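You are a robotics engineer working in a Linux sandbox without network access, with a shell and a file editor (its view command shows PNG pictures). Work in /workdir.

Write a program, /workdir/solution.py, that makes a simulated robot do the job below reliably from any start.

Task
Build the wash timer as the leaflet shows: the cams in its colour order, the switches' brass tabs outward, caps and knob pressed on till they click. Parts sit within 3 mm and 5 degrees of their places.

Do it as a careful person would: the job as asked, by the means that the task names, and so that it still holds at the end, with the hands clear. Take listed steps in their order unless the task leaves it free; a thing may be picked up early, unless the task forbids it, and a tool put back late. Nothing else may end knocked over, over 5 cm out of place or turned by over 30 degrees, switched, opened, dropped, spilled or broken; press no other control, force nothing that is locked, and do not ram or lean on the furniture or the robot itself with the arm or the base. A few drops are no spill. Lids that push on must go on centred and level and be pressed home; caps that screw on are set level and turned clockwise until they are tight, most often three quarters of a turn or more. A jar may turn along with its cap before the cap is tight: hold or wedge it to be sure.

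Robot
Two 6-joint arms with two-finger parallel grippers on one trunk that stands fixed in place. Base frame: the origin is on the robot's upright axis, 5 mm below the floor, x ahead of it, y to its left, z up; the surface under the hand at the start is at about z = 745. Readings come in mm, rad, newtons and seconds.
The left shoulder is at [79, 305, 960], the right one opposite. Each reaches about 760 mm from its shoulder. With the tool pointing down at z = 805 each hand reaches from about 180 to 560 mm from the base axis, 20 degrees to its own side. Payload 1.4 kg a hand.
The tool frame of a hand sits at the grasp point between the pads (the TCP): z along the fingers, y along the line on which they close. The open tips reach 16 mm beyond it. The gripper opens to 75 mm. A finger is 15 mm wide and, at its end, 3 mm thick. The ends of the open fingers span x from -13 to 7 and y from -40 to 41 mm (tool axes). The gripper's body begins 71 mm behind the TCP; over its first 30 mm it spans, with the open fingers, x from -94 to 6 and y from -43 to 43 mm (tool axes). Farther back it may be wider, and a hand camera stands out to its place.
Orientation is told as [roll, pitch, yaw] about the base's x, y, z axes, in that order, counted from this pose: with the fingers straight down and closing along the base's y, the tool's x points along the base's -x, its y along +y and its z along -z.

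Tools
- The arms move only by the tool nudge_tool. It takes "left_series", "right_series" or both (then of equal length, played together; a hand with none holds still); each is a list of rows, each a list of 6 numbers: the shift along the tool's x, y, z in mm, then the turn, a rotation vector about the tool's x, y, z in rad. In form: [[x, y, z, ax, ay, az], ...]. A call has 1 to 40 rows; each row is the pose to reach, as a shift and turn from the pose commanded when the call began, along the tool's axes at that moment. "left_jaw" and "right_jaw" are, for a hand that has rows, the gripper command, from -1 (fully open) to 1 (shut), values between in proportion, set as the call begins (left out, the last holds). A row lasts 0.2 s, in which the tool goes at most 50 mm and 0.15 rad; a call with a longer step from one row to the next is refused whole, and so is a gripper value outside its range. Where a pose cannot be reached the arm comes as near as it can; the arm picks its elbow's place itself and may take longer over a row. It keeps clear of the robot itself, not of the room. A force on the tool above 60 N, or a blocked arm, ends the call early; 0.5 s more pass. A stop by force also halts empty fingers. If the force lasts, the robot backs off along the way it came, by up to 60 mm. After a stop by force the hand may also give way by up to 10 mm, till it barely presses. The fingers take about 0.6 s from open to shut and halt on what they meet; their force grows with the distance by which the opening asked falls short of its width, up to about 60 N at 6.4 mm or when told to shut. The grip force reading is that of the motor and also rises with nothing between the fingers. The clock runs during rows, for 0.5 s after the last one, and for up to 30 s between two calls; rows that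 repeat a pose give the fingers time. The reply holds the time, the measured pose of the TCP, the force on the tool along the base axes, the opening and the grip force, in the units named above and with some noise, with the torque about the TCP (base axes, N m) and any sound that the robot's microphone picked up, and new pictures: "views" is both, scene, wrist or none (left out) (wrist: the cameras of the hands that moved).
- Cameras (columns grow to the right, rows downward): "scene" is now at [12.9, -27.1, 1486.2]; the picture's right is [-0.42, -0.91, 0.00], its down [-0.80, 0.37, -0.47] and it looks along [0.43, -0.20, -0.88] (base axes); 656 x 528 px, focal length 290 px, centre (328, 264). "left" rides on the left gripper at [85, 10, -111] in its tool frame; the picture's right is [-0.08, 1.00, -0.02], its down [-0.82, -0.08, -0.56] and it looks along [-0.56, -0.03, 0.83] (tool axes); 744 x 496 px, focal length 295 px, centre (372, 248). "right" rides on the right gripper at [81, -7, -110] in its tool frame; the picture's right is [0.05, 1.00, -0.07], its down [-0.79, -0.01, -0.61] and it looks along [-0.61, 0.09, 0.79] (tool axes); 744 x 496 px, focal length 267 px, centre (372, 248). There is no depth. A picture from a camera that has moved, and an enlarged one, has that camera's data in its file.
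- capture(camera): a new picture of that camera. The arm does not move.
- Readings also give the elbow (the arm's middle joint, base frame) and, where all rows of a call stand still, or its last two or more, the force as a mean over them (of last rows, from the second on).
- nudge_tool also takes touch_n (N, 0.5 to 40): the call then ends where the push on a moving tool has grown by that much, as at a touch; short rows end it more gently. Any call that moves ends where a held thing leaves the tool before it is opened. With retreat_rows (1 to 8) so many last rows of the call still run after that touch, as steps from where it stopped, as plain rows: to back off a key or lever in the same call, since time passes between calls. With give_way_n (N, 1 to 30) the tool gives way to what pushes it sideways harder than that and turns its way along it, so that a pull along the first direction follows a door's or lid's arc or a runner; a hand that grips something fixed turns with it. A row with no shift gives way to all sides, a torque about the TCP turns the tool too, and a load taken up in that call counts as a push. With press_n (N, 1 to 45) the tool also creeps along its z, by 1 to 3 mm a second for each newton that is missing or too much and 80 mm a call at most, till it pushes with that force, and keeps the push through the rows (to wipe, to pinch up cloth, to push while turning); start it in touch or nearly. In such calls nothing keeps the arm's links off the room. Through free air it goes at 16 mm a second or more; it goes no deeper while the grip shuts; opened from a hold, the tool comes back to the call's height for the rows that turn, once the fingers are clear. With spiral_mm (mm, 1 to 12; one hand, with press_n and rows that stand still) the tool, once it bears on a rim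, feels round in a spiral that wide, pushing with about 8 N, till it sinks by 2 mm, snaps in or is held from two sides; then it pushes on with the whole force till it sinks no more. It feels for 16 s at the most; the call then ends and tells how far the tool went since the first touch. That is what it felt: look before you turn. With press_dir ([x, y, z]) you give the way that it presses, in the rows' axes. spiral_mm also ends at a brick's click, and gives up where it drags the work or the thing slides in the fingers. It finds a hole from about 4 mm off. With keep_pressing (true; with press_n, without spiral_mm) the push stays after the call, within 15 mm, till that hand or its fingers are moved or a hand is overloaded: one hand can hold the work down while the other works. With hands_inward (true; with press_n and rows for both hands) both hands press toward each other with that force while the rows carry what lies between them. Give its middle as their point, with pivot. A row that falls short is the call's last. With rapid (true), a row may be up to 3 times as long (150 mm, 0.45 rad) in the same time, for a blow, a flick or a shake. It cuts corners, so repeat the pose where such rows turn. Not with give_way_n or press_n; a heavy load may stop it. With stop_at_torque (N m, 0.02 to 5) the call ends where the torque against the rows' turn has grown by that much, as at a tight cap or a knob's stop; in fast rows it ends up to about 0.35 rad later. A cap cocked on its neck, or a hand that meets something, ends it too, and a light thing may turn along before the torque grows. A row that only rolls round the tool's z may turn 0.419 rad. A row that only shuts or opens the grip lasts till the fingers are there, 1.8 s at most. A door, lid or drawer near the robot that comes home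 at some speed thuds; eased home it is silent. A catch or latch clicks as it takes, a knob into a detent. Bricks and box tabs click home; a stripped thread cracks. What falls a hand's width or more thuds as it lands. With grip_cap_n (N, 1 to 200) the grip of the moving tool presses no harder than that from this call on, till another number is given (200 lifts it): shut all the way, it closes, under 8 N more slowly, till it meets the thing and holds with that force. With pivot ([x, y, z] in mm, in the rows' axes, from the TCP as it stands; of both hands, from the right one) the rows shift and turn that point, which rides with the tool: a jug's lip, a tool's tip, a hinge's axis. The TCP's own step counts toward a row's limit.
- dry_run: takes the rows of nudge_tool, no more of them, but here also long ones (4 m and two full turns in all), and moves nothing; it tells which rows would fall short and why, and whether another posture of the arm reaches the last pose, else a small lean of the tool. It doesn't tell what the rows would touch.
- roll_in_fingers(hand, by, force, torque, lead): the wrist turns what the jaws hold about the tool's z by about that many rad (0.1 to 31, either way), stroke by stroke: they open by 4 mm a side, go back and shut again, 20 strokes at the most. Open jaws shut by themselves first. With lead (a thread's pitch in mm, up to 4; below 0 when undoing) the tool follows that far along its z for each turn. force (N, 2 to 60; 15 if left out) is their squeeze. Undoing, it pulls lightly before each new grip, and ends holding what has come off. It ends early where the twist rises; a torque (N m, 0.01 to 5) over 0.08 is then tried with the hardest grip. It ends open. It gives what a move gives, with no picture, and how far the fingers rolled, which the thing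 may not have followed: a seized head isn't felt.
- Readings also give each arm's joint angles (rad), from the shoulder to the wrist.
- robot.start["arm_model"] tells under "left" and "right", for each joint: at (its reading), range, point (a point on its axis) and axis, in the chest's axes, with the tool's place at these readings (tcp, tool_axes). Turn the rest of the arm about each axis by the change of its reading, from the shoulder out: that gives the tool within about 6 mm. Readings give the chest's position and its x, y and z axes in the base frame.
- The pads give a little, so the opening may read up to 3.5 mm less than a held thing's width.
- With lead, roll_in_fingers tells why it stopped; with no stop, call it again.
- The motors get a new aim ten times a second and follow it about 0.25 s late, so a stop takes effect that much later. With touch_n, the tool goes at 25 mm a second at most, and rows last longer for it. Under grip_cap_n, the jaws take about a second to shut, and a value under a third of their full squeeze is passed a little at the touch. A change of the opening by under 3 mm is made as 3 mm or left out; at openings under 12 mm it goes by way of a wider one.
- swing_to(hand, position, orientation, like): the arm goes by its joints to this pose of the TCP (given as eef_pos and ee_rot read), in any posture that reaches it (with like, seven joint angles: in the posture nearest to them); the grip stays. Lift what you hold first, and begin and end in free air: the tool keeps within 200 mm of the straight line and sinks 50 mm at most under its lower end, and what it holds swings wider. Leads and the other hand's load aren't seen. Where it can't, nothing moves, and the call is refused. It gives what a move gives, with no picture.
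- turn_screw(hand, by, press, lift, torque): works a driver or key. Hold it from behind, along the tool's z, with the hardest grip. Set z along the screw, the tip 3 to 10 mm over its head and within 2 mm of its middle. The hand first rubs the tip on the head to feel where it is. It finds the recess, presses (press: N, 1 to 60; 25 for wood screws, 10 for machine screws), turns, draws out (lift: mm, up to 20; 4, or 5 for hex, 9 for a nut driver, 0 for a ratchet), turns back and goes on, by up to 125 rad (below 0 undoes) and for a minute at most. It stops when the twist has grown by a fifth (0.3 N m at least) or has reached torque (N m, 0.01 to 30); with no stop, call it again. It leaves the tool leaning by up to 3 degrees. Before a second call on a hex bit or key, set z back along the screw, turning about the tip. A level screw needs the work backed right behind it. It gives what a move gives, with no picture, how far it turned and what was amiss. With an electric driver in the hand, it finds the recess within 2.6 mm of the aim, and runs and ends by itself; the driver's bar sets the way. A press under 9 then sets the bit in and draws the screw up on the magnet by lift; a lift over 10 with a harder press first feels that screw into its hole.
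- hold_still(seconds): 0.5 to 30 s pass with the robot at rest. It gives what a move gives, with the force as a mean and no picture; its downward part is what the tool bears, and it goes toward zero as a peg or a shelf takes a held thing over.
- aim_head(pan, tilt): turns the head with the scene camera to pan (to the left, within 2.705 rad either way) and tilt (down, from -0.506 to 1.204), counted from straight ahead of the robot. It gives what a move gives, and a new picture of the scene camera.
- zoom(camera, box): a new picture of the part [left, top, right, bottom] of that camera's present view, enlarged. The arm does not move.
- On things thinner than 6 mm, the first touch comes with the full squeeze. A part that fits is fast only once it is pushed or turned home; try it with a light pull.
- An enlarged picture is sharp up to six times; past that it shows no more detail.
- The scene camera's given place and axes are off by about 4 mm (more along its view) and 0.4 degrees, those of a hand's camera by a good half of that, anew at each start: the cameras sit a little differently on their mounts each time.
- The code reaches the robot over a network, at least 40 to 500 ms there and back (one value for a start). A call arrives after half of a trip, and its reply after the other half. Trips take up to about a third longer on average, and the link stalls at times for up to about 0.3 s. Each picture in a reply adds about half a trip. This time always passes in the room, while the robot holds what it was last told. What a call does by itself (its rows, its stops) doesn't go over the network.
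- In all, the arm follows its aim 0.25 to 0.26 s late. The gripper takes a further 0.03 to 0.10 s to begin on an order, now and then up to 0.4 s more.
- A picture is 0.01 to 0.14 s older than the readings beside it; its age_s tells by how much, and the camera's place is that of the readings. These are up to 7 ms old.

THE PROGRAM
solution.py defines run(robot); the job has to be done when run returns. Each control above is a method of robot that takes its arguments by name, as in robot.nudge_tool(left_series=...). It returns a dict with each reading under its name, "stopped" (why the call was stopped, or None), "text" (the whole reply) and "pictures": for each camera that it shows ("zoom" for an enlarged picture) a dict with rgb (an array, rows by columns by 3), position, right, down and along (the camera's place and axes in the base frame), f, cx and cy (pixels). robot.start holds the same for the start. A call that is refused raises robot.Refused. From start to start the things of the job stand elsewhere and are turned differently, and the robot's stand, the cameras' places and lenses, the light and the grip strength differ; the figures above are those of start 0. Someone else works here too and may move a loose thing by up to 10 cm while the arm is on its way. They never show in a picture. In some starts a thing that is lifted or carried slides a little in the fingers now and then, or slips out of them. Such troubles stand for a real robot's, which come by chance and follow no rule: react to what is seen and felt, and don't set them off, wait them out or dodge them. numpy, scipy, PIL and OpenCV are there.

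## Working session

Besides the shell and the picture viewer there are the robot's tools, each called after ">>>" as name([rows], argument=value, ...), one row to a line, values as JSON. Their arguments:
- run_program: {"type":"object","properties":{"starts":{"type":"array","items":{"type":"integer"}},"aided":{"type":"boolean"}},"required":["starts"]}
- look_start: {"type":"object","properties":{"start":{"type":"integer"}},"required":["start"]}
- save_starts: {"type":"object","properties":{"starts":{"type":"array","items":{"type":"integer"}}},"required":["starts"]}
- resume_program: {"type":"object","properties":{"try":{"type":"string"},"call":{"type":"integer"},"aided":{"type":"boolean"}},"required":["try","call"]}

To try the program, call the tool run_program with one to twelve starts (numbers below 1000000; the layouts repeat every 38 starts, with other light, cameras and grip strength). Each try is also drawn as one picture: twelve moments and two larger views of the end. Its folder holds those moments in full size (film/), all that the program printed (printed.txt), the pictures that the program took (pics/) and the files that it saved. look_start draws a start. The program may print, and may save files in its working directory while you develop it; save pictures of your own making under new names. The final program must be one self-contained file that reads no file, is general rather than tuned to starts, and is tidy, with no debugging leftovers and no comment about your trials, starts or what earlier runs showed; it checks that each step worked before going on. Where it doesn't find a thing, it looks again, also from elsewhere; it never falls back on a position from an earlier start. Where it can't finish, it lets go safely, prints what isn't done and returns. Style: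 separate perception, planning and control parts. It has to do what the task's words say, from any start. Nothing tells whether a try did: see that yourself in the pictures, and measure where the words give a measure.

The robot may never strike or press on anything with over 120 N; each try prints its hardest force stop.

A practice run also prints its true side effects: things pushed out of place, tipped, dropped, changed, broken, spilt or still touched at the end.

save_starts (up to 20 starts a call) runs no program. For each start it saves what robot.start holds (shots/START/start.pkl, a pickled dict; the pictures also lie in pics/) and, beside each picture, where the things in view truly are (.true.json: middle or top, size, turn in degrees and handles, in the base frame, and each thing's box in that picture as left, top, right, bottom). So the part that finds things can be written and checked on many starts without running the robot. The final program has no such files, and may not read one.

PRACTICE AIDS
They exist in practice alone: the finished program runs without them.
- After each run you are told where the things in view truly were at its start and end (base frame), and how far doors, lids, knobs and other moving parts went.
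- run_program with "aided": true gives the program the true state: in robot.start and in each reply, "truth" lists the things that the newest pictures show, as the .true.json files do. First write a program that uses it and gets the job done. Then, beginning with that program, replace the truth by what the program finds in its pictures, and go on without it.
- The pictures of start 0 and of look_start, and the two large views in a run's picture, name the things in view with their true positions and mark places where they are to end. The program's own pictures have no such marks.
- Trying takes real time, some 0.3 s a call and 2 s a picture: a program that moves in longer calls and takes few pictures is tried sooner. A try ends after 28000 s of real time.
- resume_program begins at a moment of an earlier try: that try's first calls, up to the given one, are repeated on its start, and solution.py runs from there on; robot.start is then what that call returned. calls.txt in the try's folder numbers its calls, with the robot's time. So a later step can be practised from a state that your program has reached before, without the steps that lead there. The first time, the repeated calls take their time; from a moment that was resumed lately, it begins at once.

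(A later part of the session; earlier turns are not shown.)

```bash
cd /workdir && sed -n 322,460p src/50_planning.py
```

```text
    return np.abs(length(points - SHOULDERS[side][:2]) - 360)


def free_spots(world, part, obstacles, count=4):
    """Places to set a part down for either arm or for both, with the turns in which it fits."""
    grid = np.stack(np.meshgrid(*(np.arange(*limits, 15) for limits in WORK_AREA.T)), -1)
    grid = grid[distance_to(world.known_table, grid) < -25]
    distances = [*obstacles.distances(grid), *(distance_to(area, grid) for area in world.reserved)]
    room = np.min(distances, 0) - grip_of(part.kind, 0)[1] / 2
    grid, room = grid[room > 14], room[room > 14]
    left, right = (remoteness(grid, side) for side in SIDES)
    rim = rim_of(part.kind)[:, :2]
    spots = []
    for effort in (np.maximum(left, right), left + right / 3, right + left / 3):
        wanted = len(spots) + count
        for spot in grid[np.argsort(effort + 4 * np.maximum(0, 30 - room))]:
            if len(spots) < wanted and all(length(spot - pose[:2, 3]) > 45 for pose, _ in spots):
                rims = [spot + rim @ rot_z(turn)[:2, :2].T for turn in AZIMUTHS]
                fits = [obstacles.distances(each).min() > 9
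                        and distance_to(world.known_table, each).max() < 10 for each in rims]
                if any(fits):
                    spots.append((level_pose(*spot, world.floor(spot)), np.array(fits)))
    return spots


def resting_place(models, world, held):
    """A free place at which a hand can set down what it holds."""
    obstacles, grasp = world.obstacles([held.part]), held.grasp
    poses = [spot @ level_pose(0, 0, 0, turn)
             for spot, fits in free_spots(world, held.part, obstacles) for turn in AZIMUTHS[fits]]

    def cost(pose):
        tool = pose @ invert(held.pose)
        return (posture_cost(models[grasp.side], tool)
                + max(0, 4 - hand_clearance(obstacles, raised(tool, 3), grasp.opening)))

    return min([*poses, held.part.pose], key=cost)


@dataclass
class Move:
    """Take a part with a grasp, and fit it in a turn or else set it down at a stopover."""

    cost: float
    part: Part
    grasp: Grasp
    turn: float = 0.0
    stopover: np.ndarray = None

    @property
    def side(self):
        return self.grasp.side


class Routes:
    """The cheapest ways of one kind of part to its seat, with stopovers to change grip or hand."""

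    STOPOVER_COST = 2.0

    def __init__(self, models, world, part, seat):
        self.models, self.world, self.part, self.kind = models, world, part, part.kind
        self.obstacles = world.obstacles([part])
        self.taking = (grasp_costs(models, self.kind, part.pose, self.obstacles)
                       + world.setbacks.grasp_costs)
        self.fitting = by_turn(fitting_costs(models, world, seat, [part]))
        self.fitting[np.abs(wrap(AZIMUTHS, self.kind.period or AZIMUTHS[1])) > DEG] = np.inf
        self.spots, self.setting_down = [], np.full((1, *self.fitting.shape), np.inf)

    def add_stopovers(self):
        self.spots = free_spots(self.world, self.part, self.obstacles)
        if not self.spots:
            return
        stand_in = CAMS["red"] if self.kind in (SWITCH, BRIDGE) else self.kind
        there = np.stack([by_turn(grasp_costs(self.models, stand_in, pose, self.obstacles))
                          for pose, _ in self.spots])
        there[~np.stack([fits for _, fits in self.spots])] = np.inf
        there[..., [not grip_of(self.kind, azimuth) for azimuth in AZIMUTHS]] = np.inf
        for _ in range(3):
            onward = (2 * there + self.from_hand()).min((2, 3, 4), keepdims=True)
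            self.setting_down = there + onward + self.STOPOVER_COST

    def from_hand(self):
        return np.minimum(self.fitting.min(0), self.setting_down.min((0, 1)))

    def first_move(self, aside=False):
        """The first move on the cheapest way; with aside, on one that begins with a stopover."""
        at_best = self.taking.min() + self.fitting.min() + self.STOPOVER_COST
        if aside or (self.taking + self.from_hand()).min() > at_best:
            self.add_stopovers()
        if aside:
            self.fitting[:] = np.inf
        costs = self.taking + self.from_hand()
        choice = (..., *np.unravel_index(costs.argmin(), costs.shape))
        fitting, setting_down = self.fitting[choice], self.setting_down[choice]
        move = Move(costs.min(), self.part, grasp_at(self.kind, costs), AZIMUTHS[fitting.argmin()])
        if setting_down.min() < fitting.min():
            spot, turn = np.unravel_index(setting_down.argmin(), setting_down.shape)
            move.stopover = self.spots[spot][0] @ level_pose(0, 0, 0, AZIMUTHS[turn])
        return move


@dataclass
class Drag:
    """Press the shut fingers on a flat part and pull it along, to bring it within reach."""

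    cost: float
    part: Part
    side: str
    rotation: np.ndarray                          # of the tool
    handle: np.ndarray                            # where the fingers press, in the part's frame
    way: np.ndarray = None

    def tool(self, pose):
        """The tool's pose when the low corner of the fingers is on the part at this pose."""
        corners = at_height(rectangle(FINGER[0, 1], -3, FINGER[0, 2], 3), TIP[2]) @ self.rotation.T
        low = corners[corners[:, 2] < corners[:, 2].min() + 1].mean(0)
        return make_pose(self.rotation, apply(pose, self.handle) - low)

    def hover(self, pose, height):
        """The tool this high above the part, placed so that the fingers do not hide it."""
        back = UP - max(0.0, self.rotation[2, 0]) * self.rotation[:, 0]
        return shifted(self.tool(pose), height * back / back[2])

    def trail(self, pose, way):
        """The part's poses every 5 mm of the way: it trails behind the fingers."""
        gyration = 0.9 * length(footprint(self.part.kind, np.eye(4))).mean()
        poses, step = [pose], 5 * unit(way)
        for _ in range(round(length(way) / 5)):
            lever = (poses[-1][:3, :3] @ self.handle) * [1, 1, 0]
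            turn = np.cross(lever, step) / (gyration**2 + lever @ lever)
            poses.append(shifted(turned(poses[-1], turn, apply(poses[-1], self.handle)), step))
        return poses


def drag_holds(models, part, obstacles, setbacks):
    """For each arm and each hole of a flat part, or its near rim, the best way to press on it."""
    for side, model in models.items():
        outward = unit((part.place - SHOULDERS[side]) * [1, 1, 0])
        near_rim = -(grip_of(part.kind, 0)[1] / 2 - 11) * (outward @ part.pose[:3, :3])[:2]
```

```bash
cd /workdir && cat src/47_looking.py && cat tmp/b.py
```

```text
# ==================================================================================================
# PERCEPTION: looking with the head and with the hands
# ==================================================================================================

def surroundings(kind, pose, margin):
    """Corners of a box round a thing."""
    outline = footprint(kind, np.eye(4))
    box = rectangle(*(outline.min(0) - margin), *(outline.max(0) + margin))
    top = max(prism.z1 for prism in kind.shape)
    return apply(pose, np.vstack([at_height(box, 0), at_height(box, top)]))


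class HeadEye:
    """What the head camera tells."""

    ZOOM = 4

    def __init__(self, link):
        self.link = link

    def view(self):
        """One sharp view of the table, pieced together from enlarged pictures."""
        wide = self.link.picture("scene")
        rgb = np.asarray(wide["rgb"], np.float32)
        height, width = (extent // self.ZOOM for extent in rgb.shape[:2])
        top = height // 6

        def tile(x, y):
            picture = self.link.picture("scene", (x, y, x + width, y + height))
            sharp = cv2.resize(np.float32(picture["rgb"]), (self.ZOOM * width, self.ZOOM * height))
            small = cv2.resize(sharp, (width, height), interpolation=cv2.INTER_AREA)
            gain = np.median((rgb[y:y + height, x:x + width] + 1) / (small + 1), (0, 1))
            return np.clip(sharp * gain, 0, 255).astype(np.uint8)

        mosaic = np.vstack([np.hstack([tile(column * width, top + row * height)
                                       for column in range(self.ZOOM)]) for row in range(3)])
        return View(dict(wide, rgb=mosaic, f=wide["f"] * self.ZOOM, cx=wide["cx"] * self.ZOOM,
                         cy=(wide["cy"] - top) * self.ZOOM))

    def turn(self, pan):
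        """Turns the head by this much from where it looked at the start."""
        start = self.link.robot.start["head pan, tilt"]
        if abs(self.link.reading["head pan, tilt"][0] - start[0] - pan) > 0.05:
            self.link.act("aim_head", pan=start[0] + pan, tilt=start[1])

    def gearbox_unmoved(self, world):
        wide = View(self.link.picture("scene"))
        box = wide.box_round(surroundings(GEARBOX, world.gearbox, 10), self.ZOOM)
        match = fit(View(self.link.picture("scene", box)), assembly_shape(world.fitted),
                    world.gearbox, LYING)
        NOTE("unmoved", True, score=match.score, d=difference(match.pose, world.gearbox))  # DEV
        return match.score > 0.5 and length(difference(match.pose, world.gearbox)[:2]) < 6


class HandEye:
    """What the camera of one hand tells."""

    def __init__(self, arm):
        self.arm = arm

    def view(self, points, blockers=(), zoom=5.0):
        """An enlarged view of some points, taken when the arm has come to rest."""
        arm = self.arm
        for last_try in (False, False, True):
            camera = arm.camera
            picture = arm.link.picture(arm.side, camera.box_round(points, zoom))
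            crept = length(picture["position"] - apply(arm.read_pose, arm.model.given_mount[:3, 3]))
            if crept < 1.3 or last_try:
                break
            arm.link.act("hold_still", seconds=0.5)
        hand = [hull_planes(piece) for piece in apply(arm.tool, hand_solids(arm.opening))]
        return View(picture, camera.pose, [*hand, *blockers])

    def own_place(self, gearbox):
        """The camera's pose, told from how the gearbox looks from here."""
        view = self.view(surroundings(GEARBOX, gearbox, 45))
        match = track(view, GEARBOX.shape, gearbox, 60, [30, 30, 30, 0.1, 0.1, 0.1],
                      turns=(-0.08, 0, 0.08))
        SHOW("own", view, GEARBOX.shape, match)  # DEV
        return Match(gearbox @ invert(match.pose) @ view.pose, match.score)

    def gearbox(self, guess, seats, held, reach):
        """The gearbox within reach of a guess, with these seats filled and that part held."""
        blockers = solids_of(held.kind.shape, self.arm.tool @ held.pose) if held else []
        view = self.view(surroundings(GEARBOX, guess, reach), blockers)
        shape = assembly_shape(seats)
        match = track(view, shape, guess, reach, [5, 5, 5, 0.005, 0.005, 0.05])
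        SHOW("gearbox", view, shape, match, guess=guess, seats=len(seats))  # DEV
        if match.score < 0.47:
            raise Trouble("the gearbox is not where it was")
        return match.pose

    def lying(self, part, reach, others):
        """The pose of a part on the table, among other loose parts."""
        kind, freedom = part.kind, [5, 5, 5, 0.01, 0.01, 0.05]
        pillars = [solid for other in others if other.kind is SPACER and kind is not SPACER
                   for solid in solids_of(SPACER.shape, other.pose)]
        view = self.view(surroundings(kind, part.pose, reach + 3), pillars)
        guess = find_near(view, part, reach) if reach > 10 else part.pose
        match = track(view, kind.shape, guess, 8, freedom, depths=(-8, 0, 8))
        again = settle(view, kind, match.pose, freedom)
        match = again if again.score > match.score + 0.04 else match
        SHOW("lying", view, part.kind.shape, match, guess=part.pose, kind=part.kind.name)  # DEV
        if match.score < 0.5:
            raise Trouble(f"the {part.kind.name} is not where it was")
        return match.pose

    def seated(self, gearbox, seats, seat, turn):
        """How the part on a seat sits, in the gearbox's frame; seats are those filled before."""
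        poses = [gearbox @ level_pose(seat.x, 0, z, turn)
                 for z in np.arange(seat.z, seat.entry + 4, 3)]
        shape = [prism for prism in assembly_shape(seats) if prism.z1 > seat.z + 1]
        for guesses in (poses[:1], poses):
            corners = np.vstack([surroundings(seat.kind, pose, 8) for pose in guesses])
            view = self.view(corners, solids_of(shape, gearbox))
            match = ranked(fit(view, seat.kind.shape, pose, [0.7, 0.7, 3, 0.02, 0.02, 0.1],
                               narrowing(view, pose, error))
                           for pose in guesses for error in (1, 3))[0]
            if match.score > 0.7:
                break
        SHOW("seated", view, seat.kind.shape, match, guess=poses[0], kind=seat.kind.name)  # DEV
        return Match(invert(gearbox) @ match.pose, match.score)

    def is_free(self, held, spot):
        """Whether nothing lies where the held part is to be set down."""
        outline = footprint(held.kind, spot)
        grid = np.stack(np.meshgrid(*map(np.arange, outline.min(0) - 4, outline.max(0) + 4)), -1)
        points = at_height(grid[distance_to(outline, grid) < 2], spot[2, 3] + 4)
        load = hull_planes(surroundings(held.kind, self.arm.tool @ held.pose, 0))
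        view = self.view(points, [load], 2)
        seen = np.all([view.sees(points + shift) for shift in at_height(circle(9)[::8], 0)], 0)
        edges = length(view.sample(view.project(points), view.field(0))) > 0.8
        SHOW("free", view, held.kind.shape, Match(spot, (edges & seen).sum()), kind=held.kind.name, seen=seen.mean())  # DEV
        return (edges & seen).sum() < 35

    def held(self, kind, guess):
        """The pose of a part between the fingers, in the tool frame."""
        tool = self.arm.tool
        view = self.view(surroundings(kind, tool @ guess, 6))
        match = track(view, kind.shape, tool @ guess, 6, [3, 2, 3, 0.02, 0.1, 0.06], tool[:3, :3])
        SHOW("held", view, kind.shape, match, guess=tool @ guess, kind=kind.name, tool=tool, opening=self.arm.opening)  # DEV
        if match.score < 0.3:
            raise Trouble(f"the {kind.name} does not sit in the fingers as it should")
        return invert(tool) @ match.pose
exec(open('dev/lg.py').read())
def fc(view,pose,s=10):
    grid = np.stack(np.meshgrid(np.linspace(-3.8, 3.8, 20), np.arange(-4.1, -2.55, 0.1)), -1)
    rows = view.sample(view.project(apply(pose, at_height(grid, PLATE))))
    face = view.sample(view.project(apply(pose, at_height(grid[:1]-[0,1.5], PLATE))))
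    hole=np.tanh((length(rows-face)/s)**2)
    w=np.abs(grid[0,:,0]);w/=w.sum()
    return ((hole[5:]-hole[:-5])@w).max()
V=[]
for d in sorted(glob.glob('runs/02[4-9]_*/log.pkl')):
    r=Run(d[5:-8].replace('_start',':'))
    for n,e in r.shows.items():
        if e.get('kind')=='ratchet wheel' and e['what'] in('held','seated','lying') and e['score']>.7:
            v=r.view(n);t0=int('029_start90' in d and n>=69)
            P=[e['pose']@level_pose(0,0,0,(t+t0)*12*DEG) for t in (0,-2,-1,1,2)]
            V.append((e['what'],d[5:17],n,[[f(v,p) for p in P] for f in (flat_contrast,lambda v,p:fc(v,p,8),lambda v,p:fc(v,p,16),lambda v,p:fc(v,p,30))]))
for what in('lying','held','seated'):
  for k in range(4):
    m=sorted((round(float(x[3][k][0]/max(1e-3,max(x[3][k][1:]))),2),x[1][:3]+x[1][9:],x[2]) for x in V if x[0]==what);print(what,k,len(m),m[:5],m[len(m)//2][0])
```

```bash
cd /workdir && cat src/70_skills.py
```

```text
# ==================================================================================================
# CONTROL: what a hand does with the parts
# ==================================================================================================

@dataclass
class Held:
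    part: Part
    grasp: Grasp
    pose: np.ndarray                              # of the part, in the tool frame

    @property
    def kind(self):
        return self.part.kind


class Hand:
    """An arm with its camera, and the part that it holds."""

    HOVER, CHAMFER = 7.0, 1.2
    DRAG_FORCE, TRAY_FORCE, LONGEST_DRAG = 3.5, 1.5, 90.0
    PRESS_FORCES = (6, 12, 19, 26, 32, 38, 43, 48, 53)
    SEARCH = [(0, 0), (0, 0), *polar(1.1, np.arange(4) * np.pi / 2),
              *polar(1.9, (np.arange(6) + 0.5) * np.pi / 3)]

    def __init__(self, link, side):
        self.arm = Arm(link, side)
        self.eye = HandEye(self.arm)
        self.held = None
        self.drift = np.zeros(3)                  # between this hand's sight and the head's

    def travel(self, world, tool, opening=None):
        hang = 34 if self.held and self.held.kind is SPACER else 0
        self.arm.travel(tool, world.table + TRAVEL_HEIGHT + hang, opening)

    def calibrate(self, world):
        """Learns the arm's errors from views of the gearbox. Tells whether these agree."""
        arm, sightings = self.arm, []
        for joints in viewing_postures(arm.model, world, 10):
            with suppress(Trouble):               # a view from short of the posture may do as well
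                self.travel(world, arm.model.tool(joints), FULL_OPENING)
            camera = self.eye.own_place(world.gearbox)
            if camera.score > 0.65:
                sightings.append((arm.joints, camera.pose))
                if len(sightings) in (1, 3):
                    arm.model, _ = arm.model.fitted_to(sightings)
        if len(sightings) < 6:
            return False
        arm.model, misses = arm.model.fitted_to(sightings)
        NOTE("calibrated", True, worst=misses, zeros=arm.model.zeros / DEG, mount=(arm.model.mount - arm.model.given_mount)[:3, 3])  # DEV
        NOTE("sightings", side=arm.side, sightings=sightings, mount=arm.model.given_mount)  # DEV
        return (misses < 5).sum() >= 6

    def search(self, world, spot, tool, wanted):
        """Looks from a pose for missing parts round a spot on the table."""
        self.travel(world, tool, 0)
        area = spot + np.array([[-140], [140]])
        view = self.eye.view(at_height(rectangle(*area.ravel()), world.table))
        SHOW("search", view, GEARBOX.shape, Match(world.gearbox, 0), area=area)  # DEV
        world.add_parts(view, wanted, area, np.full(3, 180.0))
        NOTE("search", True, at=tool[:2, 3], missing=[kind.name for kind in world.missing(wanted)], low=sorted((round(float(part.score), 2), part.kind.name, part.place.round().tolist()) for part in world.loose)[:2])  # DEV

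    def find(self, world, part, tool_for):
        """A part's pose as this hand sees it. None if that calls for a new plan, and is noted."""
        model, seen = self.arm.model, self.eye.lying(part, 26, world.loose)
        NOTE("seen", True, d=difference(seen, part.pose) / [1, 1, 1, DEG, DEG, DEG])  # DEV
        if not part.kind.period:
            seen = turned(seen, UP * (yaw_of(part.pose) - yaw_of(seen)), seen[:3, 3])
        off, tool = difference(seen, part.pose), tool_for(seen)
        short = length(difference(model.tool(model.joints(tool)), tool)[:3]) > 1.5
        if abs(off[5]) > 8 * DEG or short and length(off[:3] - self.drift) > 3:
            part.pose, self.drift = level_pose(*part.place, yaw_of(seen)), off[:3]
            return None
        self.drift = np.zeros(3)
        return seen

    def descend(self, tool, beyond):
        """Goes down to a pose, aiming a little beyond; comes up if something is in the way."""
        self.arm.move(raised(tool, -beyond), speed=22, free=False)
        NOTE("down", True, miss=difference(tool, self.arm.tool) / [1, 1, 1, DEG, DEG, DEG])  # DEV
        if self.arm.tool[2, 3] > tool[2, 3] + 5:
            self.arm.move(raised(self.arm.tool, 30), free=False)
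            raise Trouble("something is in the way of the fingers")

    def take(self, world, part, grasp):
        """Picks a part up. Tells whether it lay as planned; if not, it is left lying."""
        arm, kind, tips = self.arm, part.kind, grasp.height
        opening = widest_opening(world.obstacles([part]), part.pose @ grasp.pose, grasp.width)
        self.travel(world, raised(part.pose @ grasp.pose, 66 - tips / 2), opening)
        seen = self.find(world, part, lambda pose: pose @ grasp.pose)
        if seen is None:
            return False
        above = kind.height - tips + 8
        arm.move(raised(seen @ grasp.pose, 60 - tips / 2), raised(seen @ grasp.pose, above))
        first = seen  # DEV
        seen = self.eye.lying(Part(kind, seen), 6, world.loose)
        NOTE("seen2", True, d=difference(seen, first) / [1, 1, 1, DEG, DEG, DEG], miss=difference(raised(seen @ grasp.pose, above), arm.tool) / [1, 1, 1, DEG, DEG, DEG])  # DEV
        arm.settle(raised(seen @ grasp.pose, above - 2), 3.0)
        self.descend(seen @ grasp.pose, 0.5 if tips else 2.5)
        self.shut_on(part, grasp, seen)
        arm.move(raised(arm.tool, 25))
        self.look_at_held()
        NOTE("taken", True, w=arm.opening, d=difference(self.held.pose, invert(grasp.pose)) / [1, 1, 1, DEG, DEG, DEG])  # DEV
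        return True

    def shut(self, grasp):
        self.arm.grip(0)
        widest = grasp.width + (-0.3 if grasp.kind in DISCS else 1.5)     # discs sink into the pads
        if not grasp.width - 8 < self.arm.opening < widest:
            self.arm.grip(self.arm.opening + 8)
            raise Trouble(f"the fingers missed the {grasp.kind.name} or caught more than that")

    def shut_on(self, part, grasp, pose):
        self.shut(grasp)
        pose = invert(self.arm.tool) @ pose
        self.held = Held(part, grasp, shifted(pose, [0, -pose[1, 3], 0]))

    def drag(self, world, drag):
        """Pulls a part along with the shut fingers pressed on it. Tells if it lay as planned."""
        arm, part = self.arm, drag.part
        self.travel(world, drag.hover(part.pose, 55), 0)
        seen = self.find(world, part, drag.tool)
        if seen is None:
            return False
        arm.move(drag.hover(seen, 50), drag.hover(seen, 16))
        seen = self.eye.lying(Part(part.kind, seen), 6, world.loose)
        arm.settle(raised(drag.tool(seen), 6), 2.0)
        arm.move(raised(drag.tool(seen), -4), speed=20, free=False)
        start, force = arm.tool, -self.DRAG_FORCE * UP
        arm.push(arm.joints, force)
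        NOTE("pressed", True, miss=difference(arm.tool, drag.tool(seen)) / [1, 1, 1, DEG, DEG, DEG])  # DEV
        way = drag.way / np.ceil(length(drag.way) / self.LONGEST_DRAG - 0.01)
        arm.follow(arm.line(start, shifted(start, way), 30), free=False,
                   force=force + 0.4 * self.DRAG_FORCE * unit(way))
        arm.push(arm.joints, np.zeros(3))
        arm.move(raised(arm.tool, 55))
        return True

    def relocate(self, world, plan):
        """Carries the gearbox just clear of the table, or slides a tray over it."""
        arm, pose, opening = self.arm, plan.start, 36
        self.travel(world, raised(plan.tool(pose), 65), opening)
        if plan.grasp.kind is GEARBOX:
            pose = self.eye.gearbox(pose, world.fitted, None, 15)
        arm.settle(raised(plan.tool(pose), 50), 3.0)
        arm.move(plan.tool(pose), speed=20, free=False)
        NOTE("down", True, miss=difference(plan.tool(pose), arm.tool) / [1, 1, 1, DEG, DEG, DEG])  # DEV
        self.shut(plan.grasp)
        end = plan.goal @ invert(plan.start) @ arm.tool
        try:
            if plan.grasp.kind is GEARBOX:
                arm.carry(end, 16)
            else:
                pull = self.TRAY_FORCE * unit(difference(end, arm.tool)[:3])
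                arm.follow(arm.line(arm.tool, end, 25), free=False, force=pull)
            NOTE("slid", True, w=arm.opening, way=difference(plan.goal, plan.start) / [1, 1, 1, DEG, DEG, DEG], miss=difference(arm.tool, end) / [1, 1, 1, DEG, DEG, DEG])  # DEV
        finally:
            arm.grip(opening)
        arm.move(raised(arm.tool, 55), speed=40, free=False)

    def check_grip(self):
        if self.held and self.arm.opening < self.held.grasp.width - 8:
            name, self.held = self.held.kind.name, None
            raise Trouble(f"the {name} has slipped out")

    def look_at_held(self):
        self.check_grip()
        self.held.pose = self.eye.held(self.held.kind, self.held.pose)

    def let_go(self, rise, wider=0):
        self.arm.grip(self.held.grasp.opening + wider)
        self.held = None
        self.arm.move(raised(self.arm.tool, rise), speed=40, free=False)

    def set_down(self, world, spot):
        """Sets the held part down at a spot, unless something lies there."""
        arm, held = self.arm, self.held
        self.travel(world, raised(spot, 62) @ invert(held.pose))
        self.look_at_held()
        world.reserved.append(footprint(held.kind, spot))
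        if not self.eye.is_free(held, spot):
            raise Trouble("something lies where a part was to be set down")
        arm.move(raised(spot, 20) @ invert(held.pose))
        self.descend(spot @ invert(held.pose), 7)
        world.reserved.pop()
        pose = arm.tool @ held.pose
        held.part.pose = level_pose(*pose[:2, 3], spot[2, 3], yaw_of(pose))
        self.let_go(30)

    def put_back(self, world):
        """Lowers the held part where it was taken until it rests on something, and lets go."""
        tool = self.held.part.pose @ self.held.grasp.pose
        self.travel(world, raised(tool, 40))
        self.arm.move(raised(tool, -5), speed=20, free=False)
        self.let_go(30)

    def aim(self, world, gearbox, entry):
        """Trims the wrist until lowering the shoulder alone brings the part to the entry.

        Gives the gearbox's pose and the shoulder's angle at the entry.
        """
        arm, held = self.arm, self.held
        lever = POST_X / 2 if held.kind is BRIDGE else PIN_Y if held.kind.period else 0
        for tolerance in (0.6, 0.6, 0.7, 0.8, 0.9, 1.0, np.inf):
            self.check_grip()
            gearbox = self.eye.gearbox(gearbox, world.fitted, held, 4)
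            miss = difference(gearbox @ entry, arm.tool @ held.pose)
            if length(miss[3:]) > 7 * DEG or length(miss[:2]) > 15:
                raise Trouble(f"the {held.kind.name} cannot be lined up")
            jacobian = arm.model.jacobian(arm.joints, held.pose[:3, 3])[[0, 1, 2, 5]]
            step = np.zeros(6)
            step[[1, 3, 4, 5]] = np.linalg.solve(jacobian[:, [1, 3, 4, 5]], miss[[0, 1, 2, 5]])
            trim = step * [0, 0, 0, 1, 1, 1]
            NOTE("aim", True, miss=miss / [1, 1, 1, DEG, DEG, DEG], left=jacobian @ trim / [1, 1, 1, DEG], trim=trim[3:] / DEG)  # DEV
            if length(jacobian @ trim * [1, 1, 0, lever]) < tolerance:
                break
            arm.follow([arm.joints + trim])
        return gearbox, arm.joints[1] + step[1]

    def thread(self, world, gearbox, seat, turn):
        """Brings the hovering part onto its shaft, pins or post. Gives the gearbox's pose."""
        arm, held = self.arm, self.held

        def nod(angle):
            step = (angle - arm.joints[1]) * np.eye(6)[1]
            arm.follow(np.linspace(arm.joints, arm.joints + step, 5)[1:], free=False)

        def offset():
            return (invert(gearbox) @ arm.tool @ held.pose)[:3, 3] - [seat.x, 0, seat.entry]

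        drift = np.zeros(2)                       # of the part from where it is aimed
        for spot in self.SEARCH:
            entry = level_pose(*spot - drift + [seat.x, 0], seat.entry - self.CHAMFER, turn)
            gearbox, touch = self.aim(world, gearbox, entry)
            per_mm = -1 / arm.model.jacobian(arm.joints, held.pose[:3, 3])[2, 1]
            for depth, highest in ((5, np.inf), (9, np.inf), (13, -1.7)):
                if -5.5 < offset()[2] < highest:
                    nod(touch + per_mm * depth)
                    NOTE("tap", True, depth=depth, at=offset())  # DEV
            self.look_at_held()
            gearbox = self.eye.gearbox(gearbox, world.fitted, held, 4)
            NOTE("tapped", True, kind=held.kind.name, at=difference(invert(gearbox) @ arm.tool @ held.pose, level_pose(seat.x, 0, seat.entry, turn)) / [1, 1, 1, DEG, DEG, DEG], az=(invert(gearbox) @ arm.tool)[:2, 0])  # DEV
            if offset()[2] < -4 and length(offset()[:2]) < 5:
                return gearbox
            drift = np.clip(drift + 0.7 * (offset()[:2] - spot), -1.2, 1.2)
            nod(arm.joints[1] - per_mm * (self.HOVER - offset()[2]))
        raise Trouble(f"the {held.kind.name} does not go on")

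    def put_on(self, world, seat, turn):
        """Puts the held part on its seat and lets go."""
        held, gearbox, clicks = self.held, world.gearbox, self.arm.link.clicks

        def tool_at(height):
            return gearbox @ level_pose(seat.x, 0, height, turn) @ invert(held.pose)

        self.travel(world, tool_at(SHAFT_TOP + 32))
        self.look_at_held()
        gearbox = self.eye.gearbox(gearbox, world.fitted, held, 15)
        NOTE("gearbox", True, d=difference(gearbox, world.gearbox) / [1, 1, 1, DEG, DEG, DEG])  # DEV
        world.gearbox = level_pose(*gearbox[:2, 3], world.table, yaw_of(gearbox))
        self.arm.move(tool_at(SHAFT_TOP + 24), tool_at(seat.entry + self.HOVER), speed=35)
        gearbox = self.thread(world, gearbox, seat, turn)
        self.lower(gearbox, seat, turn, clicks, 4 if seat.kind is BRIDGE else -1)

    def lower(self, gearbox, seat, turn, clicks, above):
        """Takes the threaded part down till it is this high above its seat, and lets go.

        Beside the bridge the fingers have to keep clear of the top cam, which they would turn.
        """
        arm, held = self.arm, self.held

        def height():
            return (invert(gearbox) @ arm.tool @ held.pose)[2, 3]

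        start, end = (gearbox @ level_pose(seat.x, 0, z, turn) @ invert(held.pose)
                      for z in (height(), seat.z + above))
        if seat.clicks:
            self.press(raised(arm.tool, -2), clicks)
        else:
            arm.follow(arm.line(start, end, 25), free=False)
            if height() > max(seat.z + 8, seat.entry - 7):
                raise Trouble(f"the {held.kind.name} does not go down")
        NOTE("lowered", True, at=difference(invert(gearbox) @ arm.tool @ held.pose, level_pose(seat.x, 0, seat.z, turn)) / [1, 1, 1, DEG, DEG, DEG])  # DEV
        self.let_go(max(30, SHAFT_TOP - 10 - seat.z), 18 if held.kind is BRIDGE else 0)

    def press(self, tool, clicks):
        """Presses down from a pose, ever harder, until more than so many clicks have been heard."""
        arm = self.arm
        for force in self.PRESS_FORCES:
            heard = arm.link.clicks > clicks
            arm.push(arm.model.joints(tool), -UP * force)
            NOTE("press", True, f=force, at=difference(arm.tool, tool) / [1, 1, 1, DEG, DEG, DEG], F=np.array(arm.read("contact_force")))  # DEV
            if heard or arm.link.clicks > clicks and force > 20:
                break
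        arm.push(arm.joints, np.zeros(3))

    def press_on_top(self, world, top, offset, clicks):
        """Presses on a point with the ends of the shut fingers."""
        arm, tool = self.arm, pressing_pose(self.arm.model, top, offset)
        self.travel(world, raised(tool, 20), 0)
        arm.settle(raised(tool, 4), 1.2)
        arm.move(raised(tool, -4), speed=20, free=False)
        NOTE("ontop", True, miss=difference(tool, arm.tool) / [1, 1, 1, DEG, DEG, DEG], lean=180 - lean_of(tool) / DEG)  # DEV
        self.press(raised(arm.tool, -1), clicks)
        arm.move(raised(arm.tool, 30), free=False)

    def inspect(self, world, seat, move):
        """Looks at a seat from above it. Gives the gearbox's pose and the part's, if it is on."""
        tool = world.gearbox @ level_pose(seat.x, 0, SHAFT_TOP + 40, move.turn) @ move.grasp.pose
        for first_look in (True, False):
            off = difference(tool, self.arm.tool)
            if not first_look or length(off[:2]) > 20 or length(off[3:]) > 0.2:
                self.travel(world, tool, move.grasp.opening)
            try:
                gearbox = self.eye.gearbox(world.gearbox, world.fitted + [seat], None, 10)
            except Trouble:
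                continue
            match = self.eye.seated(gearbox, world.fitted, seat, move.turn)
            NOTE("seated", True, kind=seat.kind.name, score=match.score, at=difference(match.pose, level_pose(seat.x, 0, seat.z, move.turn)) / [1, 1, 1, DEG, DEG, DEG])  # DEV
            if match.score > 0.6 and match.pose[2, 3] > seat.z - PLATE / 2:
                return gearbox, match.pose
        raise Trouble(f"the {seat.kind.name} is not to be seen on its seat")

    def make_sure(self, world, seat, move, clicks):
        """Sets a part right if need be. Tells whether it is home and square, or has clicked."""
        arm = self.arm
        for offset in (0, 2.5, -2.5, 5, None):
            gearbox, pose = self.inspect(world, seat, move)
            home = pose[2, 3] < seat.z + 2.5
            askew = seat.kind.period and abs(wrap(yaw_of(pose) - move.turn)) > 3.5 * DEG
            done = arm.link.clicks > clicks if seat.clicks else home and not askew
            if done or offset is None:
                return done
            if seat.clicks:
                top = apply(gearbox @ seat.pose, [0, 0, seat.kind.height + 1])
                self.press_on_top(world, top, offset, clicks)
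                arm.grip(move.grasp.opening)
            else:
                tool = gearbox @ level_pose(*pose[:3, 3], move.turn) @ move.grasp.pose
                arm.settle(raised(tool, seat.kind.height + 4), 2.0)
                arm.move(raised(tool, 1), speed=20, free=False)
                self.shut_on(move.part, move.grasp, gearbox @ pose)
                self.look_at_held()
                self.lower(gearbox, seat, move.turn, clicks, -1)
```

```bash
cd /workdir && cat src/80_job.py; cat dev/lg.py; cat dev/t4.py
```

```text
# ==================================================================================================
# THE JOB
# ==================================================================================================

class Job:
    OUTLOOKS = [(1.6, 0.0), (2.1, -0.3), (2.1, 0.3)]      # bearing of the parked arms, head's turn

    def __init__(self, robot):
        self.link = Link(robot)
        self.head = HeadEye(self.link)
        self.hands = {side: Hand(self.link, side) for side in SIDES}
        self.parked = dict.fromkeys(SIDES)                # each arm's bearing, while it is parked
        self.world, self.steps, self.flaws = None, [], []

    @property
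    def models(self):
        return {side: hand.arm.model.displaced(-hand.drift) for side, hand in self.hands.items()}

    @property
    def seats_left(self):
        return self.steps[len(self.world.fitted):]

    @property
    def wanted(self):
        return Counter(seat.kind for seat in self.seats_left)

    def park(self, sides=SIDES, bearing=OUTLOOKS[0][0]):
        table = self.world.table if self.world else TABLE_GUESS + 40
        for side in sides:
            if self.parked[side] != bearing:
                self.hands[side].arm.park(table + TRAVEL_HEIGHT, bearing)
                self.parked[side] = bearing

    def call_on(self, side):
        """The hand that is to work next, with the other one out of its way."""
        self.park([other for other in SIDES if other != side and not self.parked[other]])
        self.parked[side] = None
        return self.hands[side]

    def read_table(self, view, gearbox):
        """Sets the world up from the first view that shows the gearbox and the leaflet."""
        leaflet = find_leaflet(view, gearbox[2, 3])
        colours = read_leaflet(view, leaflet.pose)
        NOTE("leaflet", True, score=leaflet.score, colours=colours)  # DEV
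        if leaflet.score > 0.5 and colours:
            self.steps = assembly_steps(colours)
            self.steps = [seat for k, seat in enumerate(self.steps) if k in DEV_STEPS] + [seat for k, seat in enumerate(self.steps) if k not in DEV_STEPS]  # DEV
            self.world = World(levelled(gearbox), leaflet.pose)

    def look_round(self, outlooks=OUTLOOKS):
        """Finds all things anew with the head camera; what is missing, from other outlooks."""
        views = 0
        for bearing, pan in outlooks:
            self.park(SIDES, bearing)
            self.head.turn(pan)
            view, world = self.head.view(), self.world
            if world:
                shape = assembly_shape(world.fitted)
                gearbox = find_gearbox(view, world.table, shape, [world.gearbox])
            else:
                gearbox = find_gearbox(view, TABLE_GUESS, GEARBOX.shape)
            if gearbox.score > 0.55 and not world:
                self.read_table(view, gearbox.pose)
            if gearbox.score <= 0.55 or not self.world:
                continue
            if not views:
                self.world.start_anew(gearbox.pose)
            views += 1
            self.world.take_in(view, self.wanted)
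            NOTE("survey", True, g=gearbox.score, n=len(self.world.loose), of=len(self.seats_left), trays=np.array([[*t[:2, 3], yaw_of(t) / DEG] for t in self.world.trays]), low=sorted((round(float(part.score), 2), part.kind.name) for part in self.world.loose)[:1])  # DEV
            if not self.world.missing(self.wanted):
                break
        self.head.turn(0)
        if not views:
            raise Trouble("the gearbox or the leaflet is not to be seen")

    def search(self):
        """Looks with the hands' cameras for the parts that are still missing."""
        for side in reversed(SIDES):
            for spot, tool in lookouts(self.models[side], self.world):
                if self.world.missing(self.wanted):
                    with suppress(Trouble):
                        self.call_on(side).search(self.world, spot, tool, self.wanted)

    def survey(self):
        self.look_round()
        self.search()

    def glance(self):
        """Notes what has shifted since the last look, as a tray may when a part is taken."""
        known = self.world.loose
        with suppress(Trouble):
            self.look_round(self.OUTLOOKS[:1])
        self.world.recall(known, self.wanted)

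    def calibrate(self, side):
        for _ in range(4):
            try:
                agreed = self.call_on(side).calibrate(self.world)
            except Trouble:
                agreed = False
            self.park()
            if not self.head.gearbox_unmoved(self.world):
                self.look_round()
            elif agreed:
                return
        raise Trouble(f"the {side} hand cannot tell where it is")

    def free_hands(self):
        """Sets down what a hand still holds."""
        for hand, last_try in product(self.hands.values(), [False] * 4 + [True] * 2):
            with suppress(Trouble):
                hand.check_grip()
                if hand.held and last_try:
                    hand.put_back(self.world)
                elif hand.held:
                    hand.set_down(self.world, resting_place(self.models, self.world, hand.held))

    def place(self, seat):
        """Gets a part onto a seat, in as many moves as that takes. Tells whether it went home."""
        world = self.world
        world.setbacks = Setbacks()
        checks, clicks, troubles, relocations = [], self.link.clicks, 0, 0
        for _ in range(24):
            action = None
            try:
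                if checks and seat.kind in world.missing(self.wanted):
                    move = checks.pop()
                    return self.call_on(move.side).make_sure(world, seat, move, clicks)
                action = next_action(self.models, world, self.seats_left, relocations < 4)
                hand = self.call_on(action.side)
                NOTE("move", True, kind=action.part.kind.name if hasattr(action, "part") else "SLIDE", side=action.side, cost=action.cost, **(dict(drag=action.handle) if isinstance(action, Drag) else dict(tilt=action.grasp.tilt / DEG, stop=getattr(action, "stopover", None) is not None)))  # DEV
                NOTE("world", gearbox=world.gearbox, leaflet=world.leaflet, trays=world.trays, known=world.known_table, fitted=len(world.fitted), loose=[(p.kind.name, p.pose) for p in world.loose])  # DEV
                if isinstance(action, Relocation):
                    relocations += 1
                    hand.relocate(world, action)
                    self.survey()
                    NOTE("slid", True, miss=difference(world.gearbox, action.goal) / [1, 1, 1, DEG, DEG, DEG])  # DEV
                elif isinstance(action, Drag):
                    if hand.drag(world, action):
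                        world.setbacks = Setbacks()
                        self.survey()
                elif not hand.take(world, action.part, action.grasp):
                    continue
                elif action.stopover is not None:
                    hand.set_down(world, action.stopover)
                    self.glance()
                else:
                    checks = [action] * 3
                    hand.put_on(world, seat, action.turn)
                    world.loose.remove(action.part)
            except Trouble as trouble:
                NOTE("trouble", True, what=str(trouble))  # DEV
                troubles += 1
                if troubles > 8:
                    raise
                world.setbacks.note(action)
                self.link.sure.clear()
                self.free_hands()
                self.survey()
        raise Trouble(f"no way was found for the {seat.kind.name}")

    def put_trays_back(self, homes):
        """Slides back a tray that was pulled near, or has come along with a part dragged in it."""
        for _ in range(5):
            self.survey()
            plans = list(slides_home(self.models, self.world, homes))
            if not plans:
                return
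            plan = cheapest(plans)
            if plan.cost == np.inf:
                break
            with suppress(Trouble):
                self.call_on(plan.side).relocate(self.world, plan)
        raise Trouble("a tray is not back in its place")

    def build(self):
        self.look_round()
        tray_homes = self.world.trays
        for side in SIDES:
            self.calibrate(side)
        self.search()
        DEV_BEFORE(self)  # DEV
        for seat in self.steps:
            if len(self.world.fitted) >= len(DEV_STEPS): break  # DEV
            self.glance()
            if not self.place(seat):
                self.flaws.append(f"a {seat.kind.name} is on its seat but would not go home")
            self.world.fitted.append(seat)
        DEV_AFTER(self)  # DEV
        self.put_trays_back(tray_homes)


def run(robot):
    job = Job(robot)
    try:
        job.build()
        flaws = "; ".join(job.flaws)
        print(f"All parts are on, but {flaws}." if flaws else "The timer is built.")
    except Trouble as trouble:
        left = [seat.kind.name for seat in job.seats_left] if job.world else ["all parts"]
        print(f"Stopped: {trouble}. Not fitted: {', '.join(left) or 'nothing'}.")
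    try:
        job.free_hands()
        job.park()
    except Trouble as trouble:
        print(f"The hands could not be drawn back: {trouble}.")
exec(open('dev/dv.py').read())
import os
from PIL import Image
def NOTE(*a,**k): pass
def SHOW(*a,**k): pass
ALL=[*CAMS.values(),RATCHET,DIAL,SWITCH,BRIDGE,SPACER,CAP,KNOB];K={k.name:k for k in ALL}
STEPS=assembly_steps('red white blue yellow green orange'.split())
class Run:
    def __init__(s,name):
        s.dir=sorted(glob.glob('runs/'+name.replace(':','_start').rjust(3,'0')))[-1];s.L=pickle.load(open(s.dir+'/log.pkl','rb'))
        s.files=sorted((f for f in glob.glob(s.dir+'/pics/*.png') if not os.path.basename(f).startswith('000_')),key=lambda f:int(os.path.basename(f).split('_')[0]))
        s.shows={e['pic']:e for e in s.L if e['tag']=='show'}
    def tag(s,t): return [e for e in s.L if e['tag']==t]
    def rgb(s,n): return np.array(Image.open(s.files[n-1]).convert('RGB'))
    def view(s,n):
        e=s.shows[n];return View(dict(rgb=s.rgb(n),f=e['f'],cx=e['c'][0],cy=e['c'][1]),e['cam'],e['blockers'])
    def shape(s,n):
        e=s.shows[n];return K[e['kind']].shape if 'kind' in e else assembly_shape(STEPS[:e.get('seats',0)])
    def over(s,n,pose=None):
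        e=s.shows[n];I=draw(s.rgb(n),s.view(n),s.shape(n),e['pose'] if pose is None else pose)
        return cv2.putText(I,'%d %s %.2f'%(n,e['what'],e['score']),(5,20),0,.7,(255,0,255),2)
def model_of(r,side):
    e=[e for e in r.tag('sightings') if e['side']==side][-1]
    return ArmModel(Kinematics(side),e['mount']).fitted_to(e['sightings'])[0]
def head_views(r):
    """(call number, function giving the View) of each head mosaic of a run"""
    C=[e for e in r.L if e['tag']=='call'];p=0;out=[];idx=[]
    for e in C:
        idx.append(p);p+=len(e['reply']['pictures'])
    class FL:
        def __init__(z,i): z.i=i
        def picture(z,cam,box=None):
            e=C[z.i];q=dict(list(e['reply']['pictures'].values())[0]);q['rgb']=np.array(Image.open(r.files[idx[z.i]]).convert('RGB'));z.i+=1;return q
    for i,e in enumerate(C[:-12]):
        if e['name']=='capture' and e['args'].get('camera')=='scene' and all(x['name']=='zoom' and x['args']['camera']=='scene' for x in C[i+1:i+13]):
            out.append((e['n'],lambda i=i:HeadEye(FL(i)).view()))
    return out
exec(open('dev/dv.py').read())
ALL=[*CAMS.values(),RATCHET,DIAL,SWITCH,BRIDGE,SPACER,CAP,KNOB];K={k.name:k for k in ALL}
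M={s:ArmModel(Kinematics(s),np.eye(4)) for s in SIDES}
def set_loose(w,parts):
    w.loose=parts
    for p in parts: p.pose=level_pose(*p.place[:2],w.floor(p.place),yaw_of(p.pose))
    w.known_table=outline_of(np.vstack([footprint(GEARBOX,w.gearbox),*w.tray_outlines(),*w.part_outlines()]))
def world(s):
    G,lf,tr,parts=pickle.load(open('tmp/worlds.pkl','rb'))[s%100]
    A=np.eye(4)
    if s>=100:
        g=np.random.default_rng(s);A=shifted(turned(A,UP*g.uniform(-.12,.12),G[:3,3]),[g.uniform(-20,20),g.uniform(-40,40),0])
        for _ in range(20):
            H=G@level_pose(0,0,0,g.uniform(0,7))
            if min(distance_to(footprint(TRAY,t),apply(H,rim_of(GEARBOX))).min() for t in tr)>15: G=H;break
    w=World(levelled(A@G),A@lf,sorted((A@t for t in tr),key=lambda t:t[1,3]));set_loose(w,[Part(K[n],levelled(A@p),1) for n,p in parts])
    if s>=100:
        for p in w.loose:
            if p.kind is not BRIDGE: p.pose=p.pose@level_pose(0,0,0,g.uniform(0,7))
    return w
def disturb(w,p,g):
    o=w.obstacles([p])
    for _ in range(200):
        d=polar(g.uniform(30,100),g.uniform(0,7));q=shifted(p.pose@level_pose(0,0,0,g.uniform(-.5,.5)),[*d,0]);q[2,3]=w.floor(q[:3,3])
        if o.distances(apply(q,rim_of(p.kind))).min()>3 and distance_to(w.known_table,q[:3,3])<20 and q[2,3]==p.pose[2,3]: p.pose=q;return
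if __name__=='__main__' and 't4' in sys.argv[0]:
  for s in map(int,sys.argv[1:]):
    w=world(s);t=time.time();out=[];g=np.random.default_rng(s)
    if s>=100: M={k:ArmModel(Kinematics(k),np.eye(4),g.normal(0,.7,24)) for k in SIDES}
    seats=assembly_steps('red white blue yellow green orange'.split())
    while seats:
        seat=seats[0];o=seat.kind.name[:3]+':';part=None
        if s>=200 and g.random()<.3: disturb(w,[p for p in w.loose if p.kind is seat.kind][0],g)
        for i in range(12):
            try: m=next_action(M,w,seats,True)
            except Trouble:
                o+='XXX';pickle.dump((w.gearbox,w.leaflet,w.trays,[(p.kind.name,p.pose) for p in w.loose],w.known_table,len(w.fitted)),open(f'tmp/x{s}_{len(w.fitted)}.pkl','wb'));break
            if isinstance(m,Relocation):
                d=difference(m.goal,m.start);o+='(SLIDE%s %d %d t%d)'%(m.side[0],length(d[:3]),d[5]/DEG,m.grasp.tilt/DEG)
                if m.grasp.kind is GEARBOX: w.gearbox=m.goal;continue
                for p in w.parts_in(m.start): p.pose=m.goal@invert(m.start)@p.pose
                o+='TRAY';w.trays=[m.goal if t is m.start else t for t in w.trays];continue
            if isinstance(m,Drag):
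                o+='(d%s%d t%d)'%(m.side[0],length(m.way),180-lean_of(m.rotation)/DEG);m.part.pose=m.trail(m.part.pose,m.way/np.ceil(length(m.way)/90-.01))[-1];continue
            o+=('%s%d' if m.part.kind is seat.kind else '['+m.part.kind.name[:3]+'%s%d]')%(m.side[0].upper(),round(m.grasp.tilt/DEG))+'!'*int(m.cost>6.5)
            if m.stopover is None: part=m.part;break
            m.part.pose=m.stopover
        else: o+='LOOP'
        if any(c in o for c in '([X!') or abs(m.grasp.tilt)>.4: out.append(o)
        w.loose.remove(part or [p for p in w.loose if p.kind is seat.kind][0]);w.fitted.append(seats.pop(0))
    print(s,round(time.time()-t),' '.join(out),flush=True)
```

```bash
cd /workdir && grep -n "flat_contrast" -B2 -A28 src/40_finding.py src/30_vision.py | head -120; sed -n '/^def track/,/^def /p' src/30_vision.py
```

```text
src/40_finding.py-87-
src/40_finding.py-88-
src/40_finding.py:89:def flat_contrast(view, pose):
src/40_finding.py-90-    """How sharp an edge the view shows where a disc at this pose has the flat of its hole."""
src/40_finding.py-91-    grid = np.stack(np.meshgrid(np.linspace(-3.6, 3.6, 19), np.arange(-4.2, -2.55, 0.1)), -1)
src/40_finding.py-92-    rows = view.sample(view.project(apply(pose, at_height(grid, PLATE))))
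src/40_finding.py-93-    return np.sqrt(length(rows[3:] - rows[:-3])).mean(1).max()
src/40_finding.py-94-
src/40_finding.py-95-
src/40_finding.py-96-def settle(view, kind, pose, freedom):
src/40_finding.py-97-    """Fits a part whose middle is known to a millimetre or two, in whatever turn."""
src/40_finding.py-98-    def fitted(guess):
src/40_finding.py-99-        return fit(view, kind.shape, guess, freedom, narrowing(view, pose, 2))
src/40_finding.py-100-
src/40_finding.py-101-    if kind is SWITCH:
src/40_finding.py-102-        return ranked(fitted(pose @ level_pose(0, 0, 0, turn)) for turn in (0, np.pi))[0]
src/40_finding.py-103-    if kind in (CAP, KNOB):                       # their top and foot are easily confused
src/40_finding.py-104-        sight = pose[:3, 3] - view.eye
src/40_finding.py-105-        away = kind.height * sight * [1, 1, 0] / -sight[2]
src/40_finding.py-106-        return ranked(fitted(shifted(pose, share * away)) for share in (0, 0.3, 0.6, 0.9))[0]
src/40_finding.py-107-    if kind.period <= np.pi:
src/40_finding.py-108-        return fitted(pose)
src/40_finding.py-109-    match = fitted(best_turn(view, kind, fitted(best_turn(view, kind, pose)).pose))
src/40_finding.py-110-    if kind is RATCHET:
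src/40_finding.py-111-        poses = [match.pose @ level_pose(0, 0, 0, tooth * 12 * DEG) for tooth in range(30)]
src/40_finding.py:112:        match.pose = max(poses, key=lambda each: flat_contrast(view, each))
src/40_finding.py-113-    return match
src/40_finding.py-114-
src/40_finding.py-115-
src/40_finding.py-116-def track(view, shape, guess, reach, freedom, axes=np.eye(3), turns=(0.0,), depths=(0.0,)):
src/40_finding.py-117-    """Fits a thing within reach of a guess, several times over, as like edges may mislead."""
src/40_finding.py-118-    sight = unit(guess[:3, 3] - view.eye)
src/40_finding.py-119-    blur = round(max(2, max(0.5, reach / 30) * view.focal / view.depth(guess[:3, 3])))
src/40_finding.py-120-    seeds = [guess] + [pose for depth in depths for pose in
src/40_finding.py-121-                       slide(view, shape, shifted(guess, depth * sight), reach, turns, 3, blur)]
src/40_finding.py-122-    best = ranked(fit(view, shape, seed, freedom, narrowing(view, seed, error), axes)
src/40_finding.py-123-                  for seed in seeds for error in (1.5, 5))[0]
src/40_finding.py-124-    for _ in range(2):
src/40_finding.py-125-        again, slid = (fit(view, shape, seed, freedom, (6, 4, 3, 2, 2, 2), axes, guess)
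src/40_finding.py-126-                       for seed in (best.pose, *slide(view, shape, best.pose, 4)))
src/40_finding.py-127-        best = max((best, again, slid), key=lambda match: match.score + 0.02 * (match is again))
src/40_finding.py-128-    return best
src/40_finding.py-129-
src/40_finding.py-130-
src/40_finding.py-131-def colour_penalty(view, part, white):
src/40_finding.py-132-    """What to take off a match's score because its colour is wrong."""
src/40_finding.py-133-    kind = part.kind
src/40_finding.py-134-    if kind in (CAP, KNOB):
src/40_finding.py-135-        radius = kind.shape[0].outline.max()
src/40_finding.py-136-        body, ground = (view.colour(ring(part.pose, r, kind.height - 4)) / white
src/40_finding.py-137-                        for r in (radius - 1.5, radius + 6))
src/40_finding.py-138-        return 0.3 * colour_mismatch(body + 0.2, "white") + 0.3 * (body.sum() > 0.9 * ground.sum())
src/40_finding.py-139-    face = view.colour(ring(part.pose, 12 if kind is not SWITCH else 7, PLATE)) / white
src/40_finding.py-140-    for colour, cam in CAMS.items():
```

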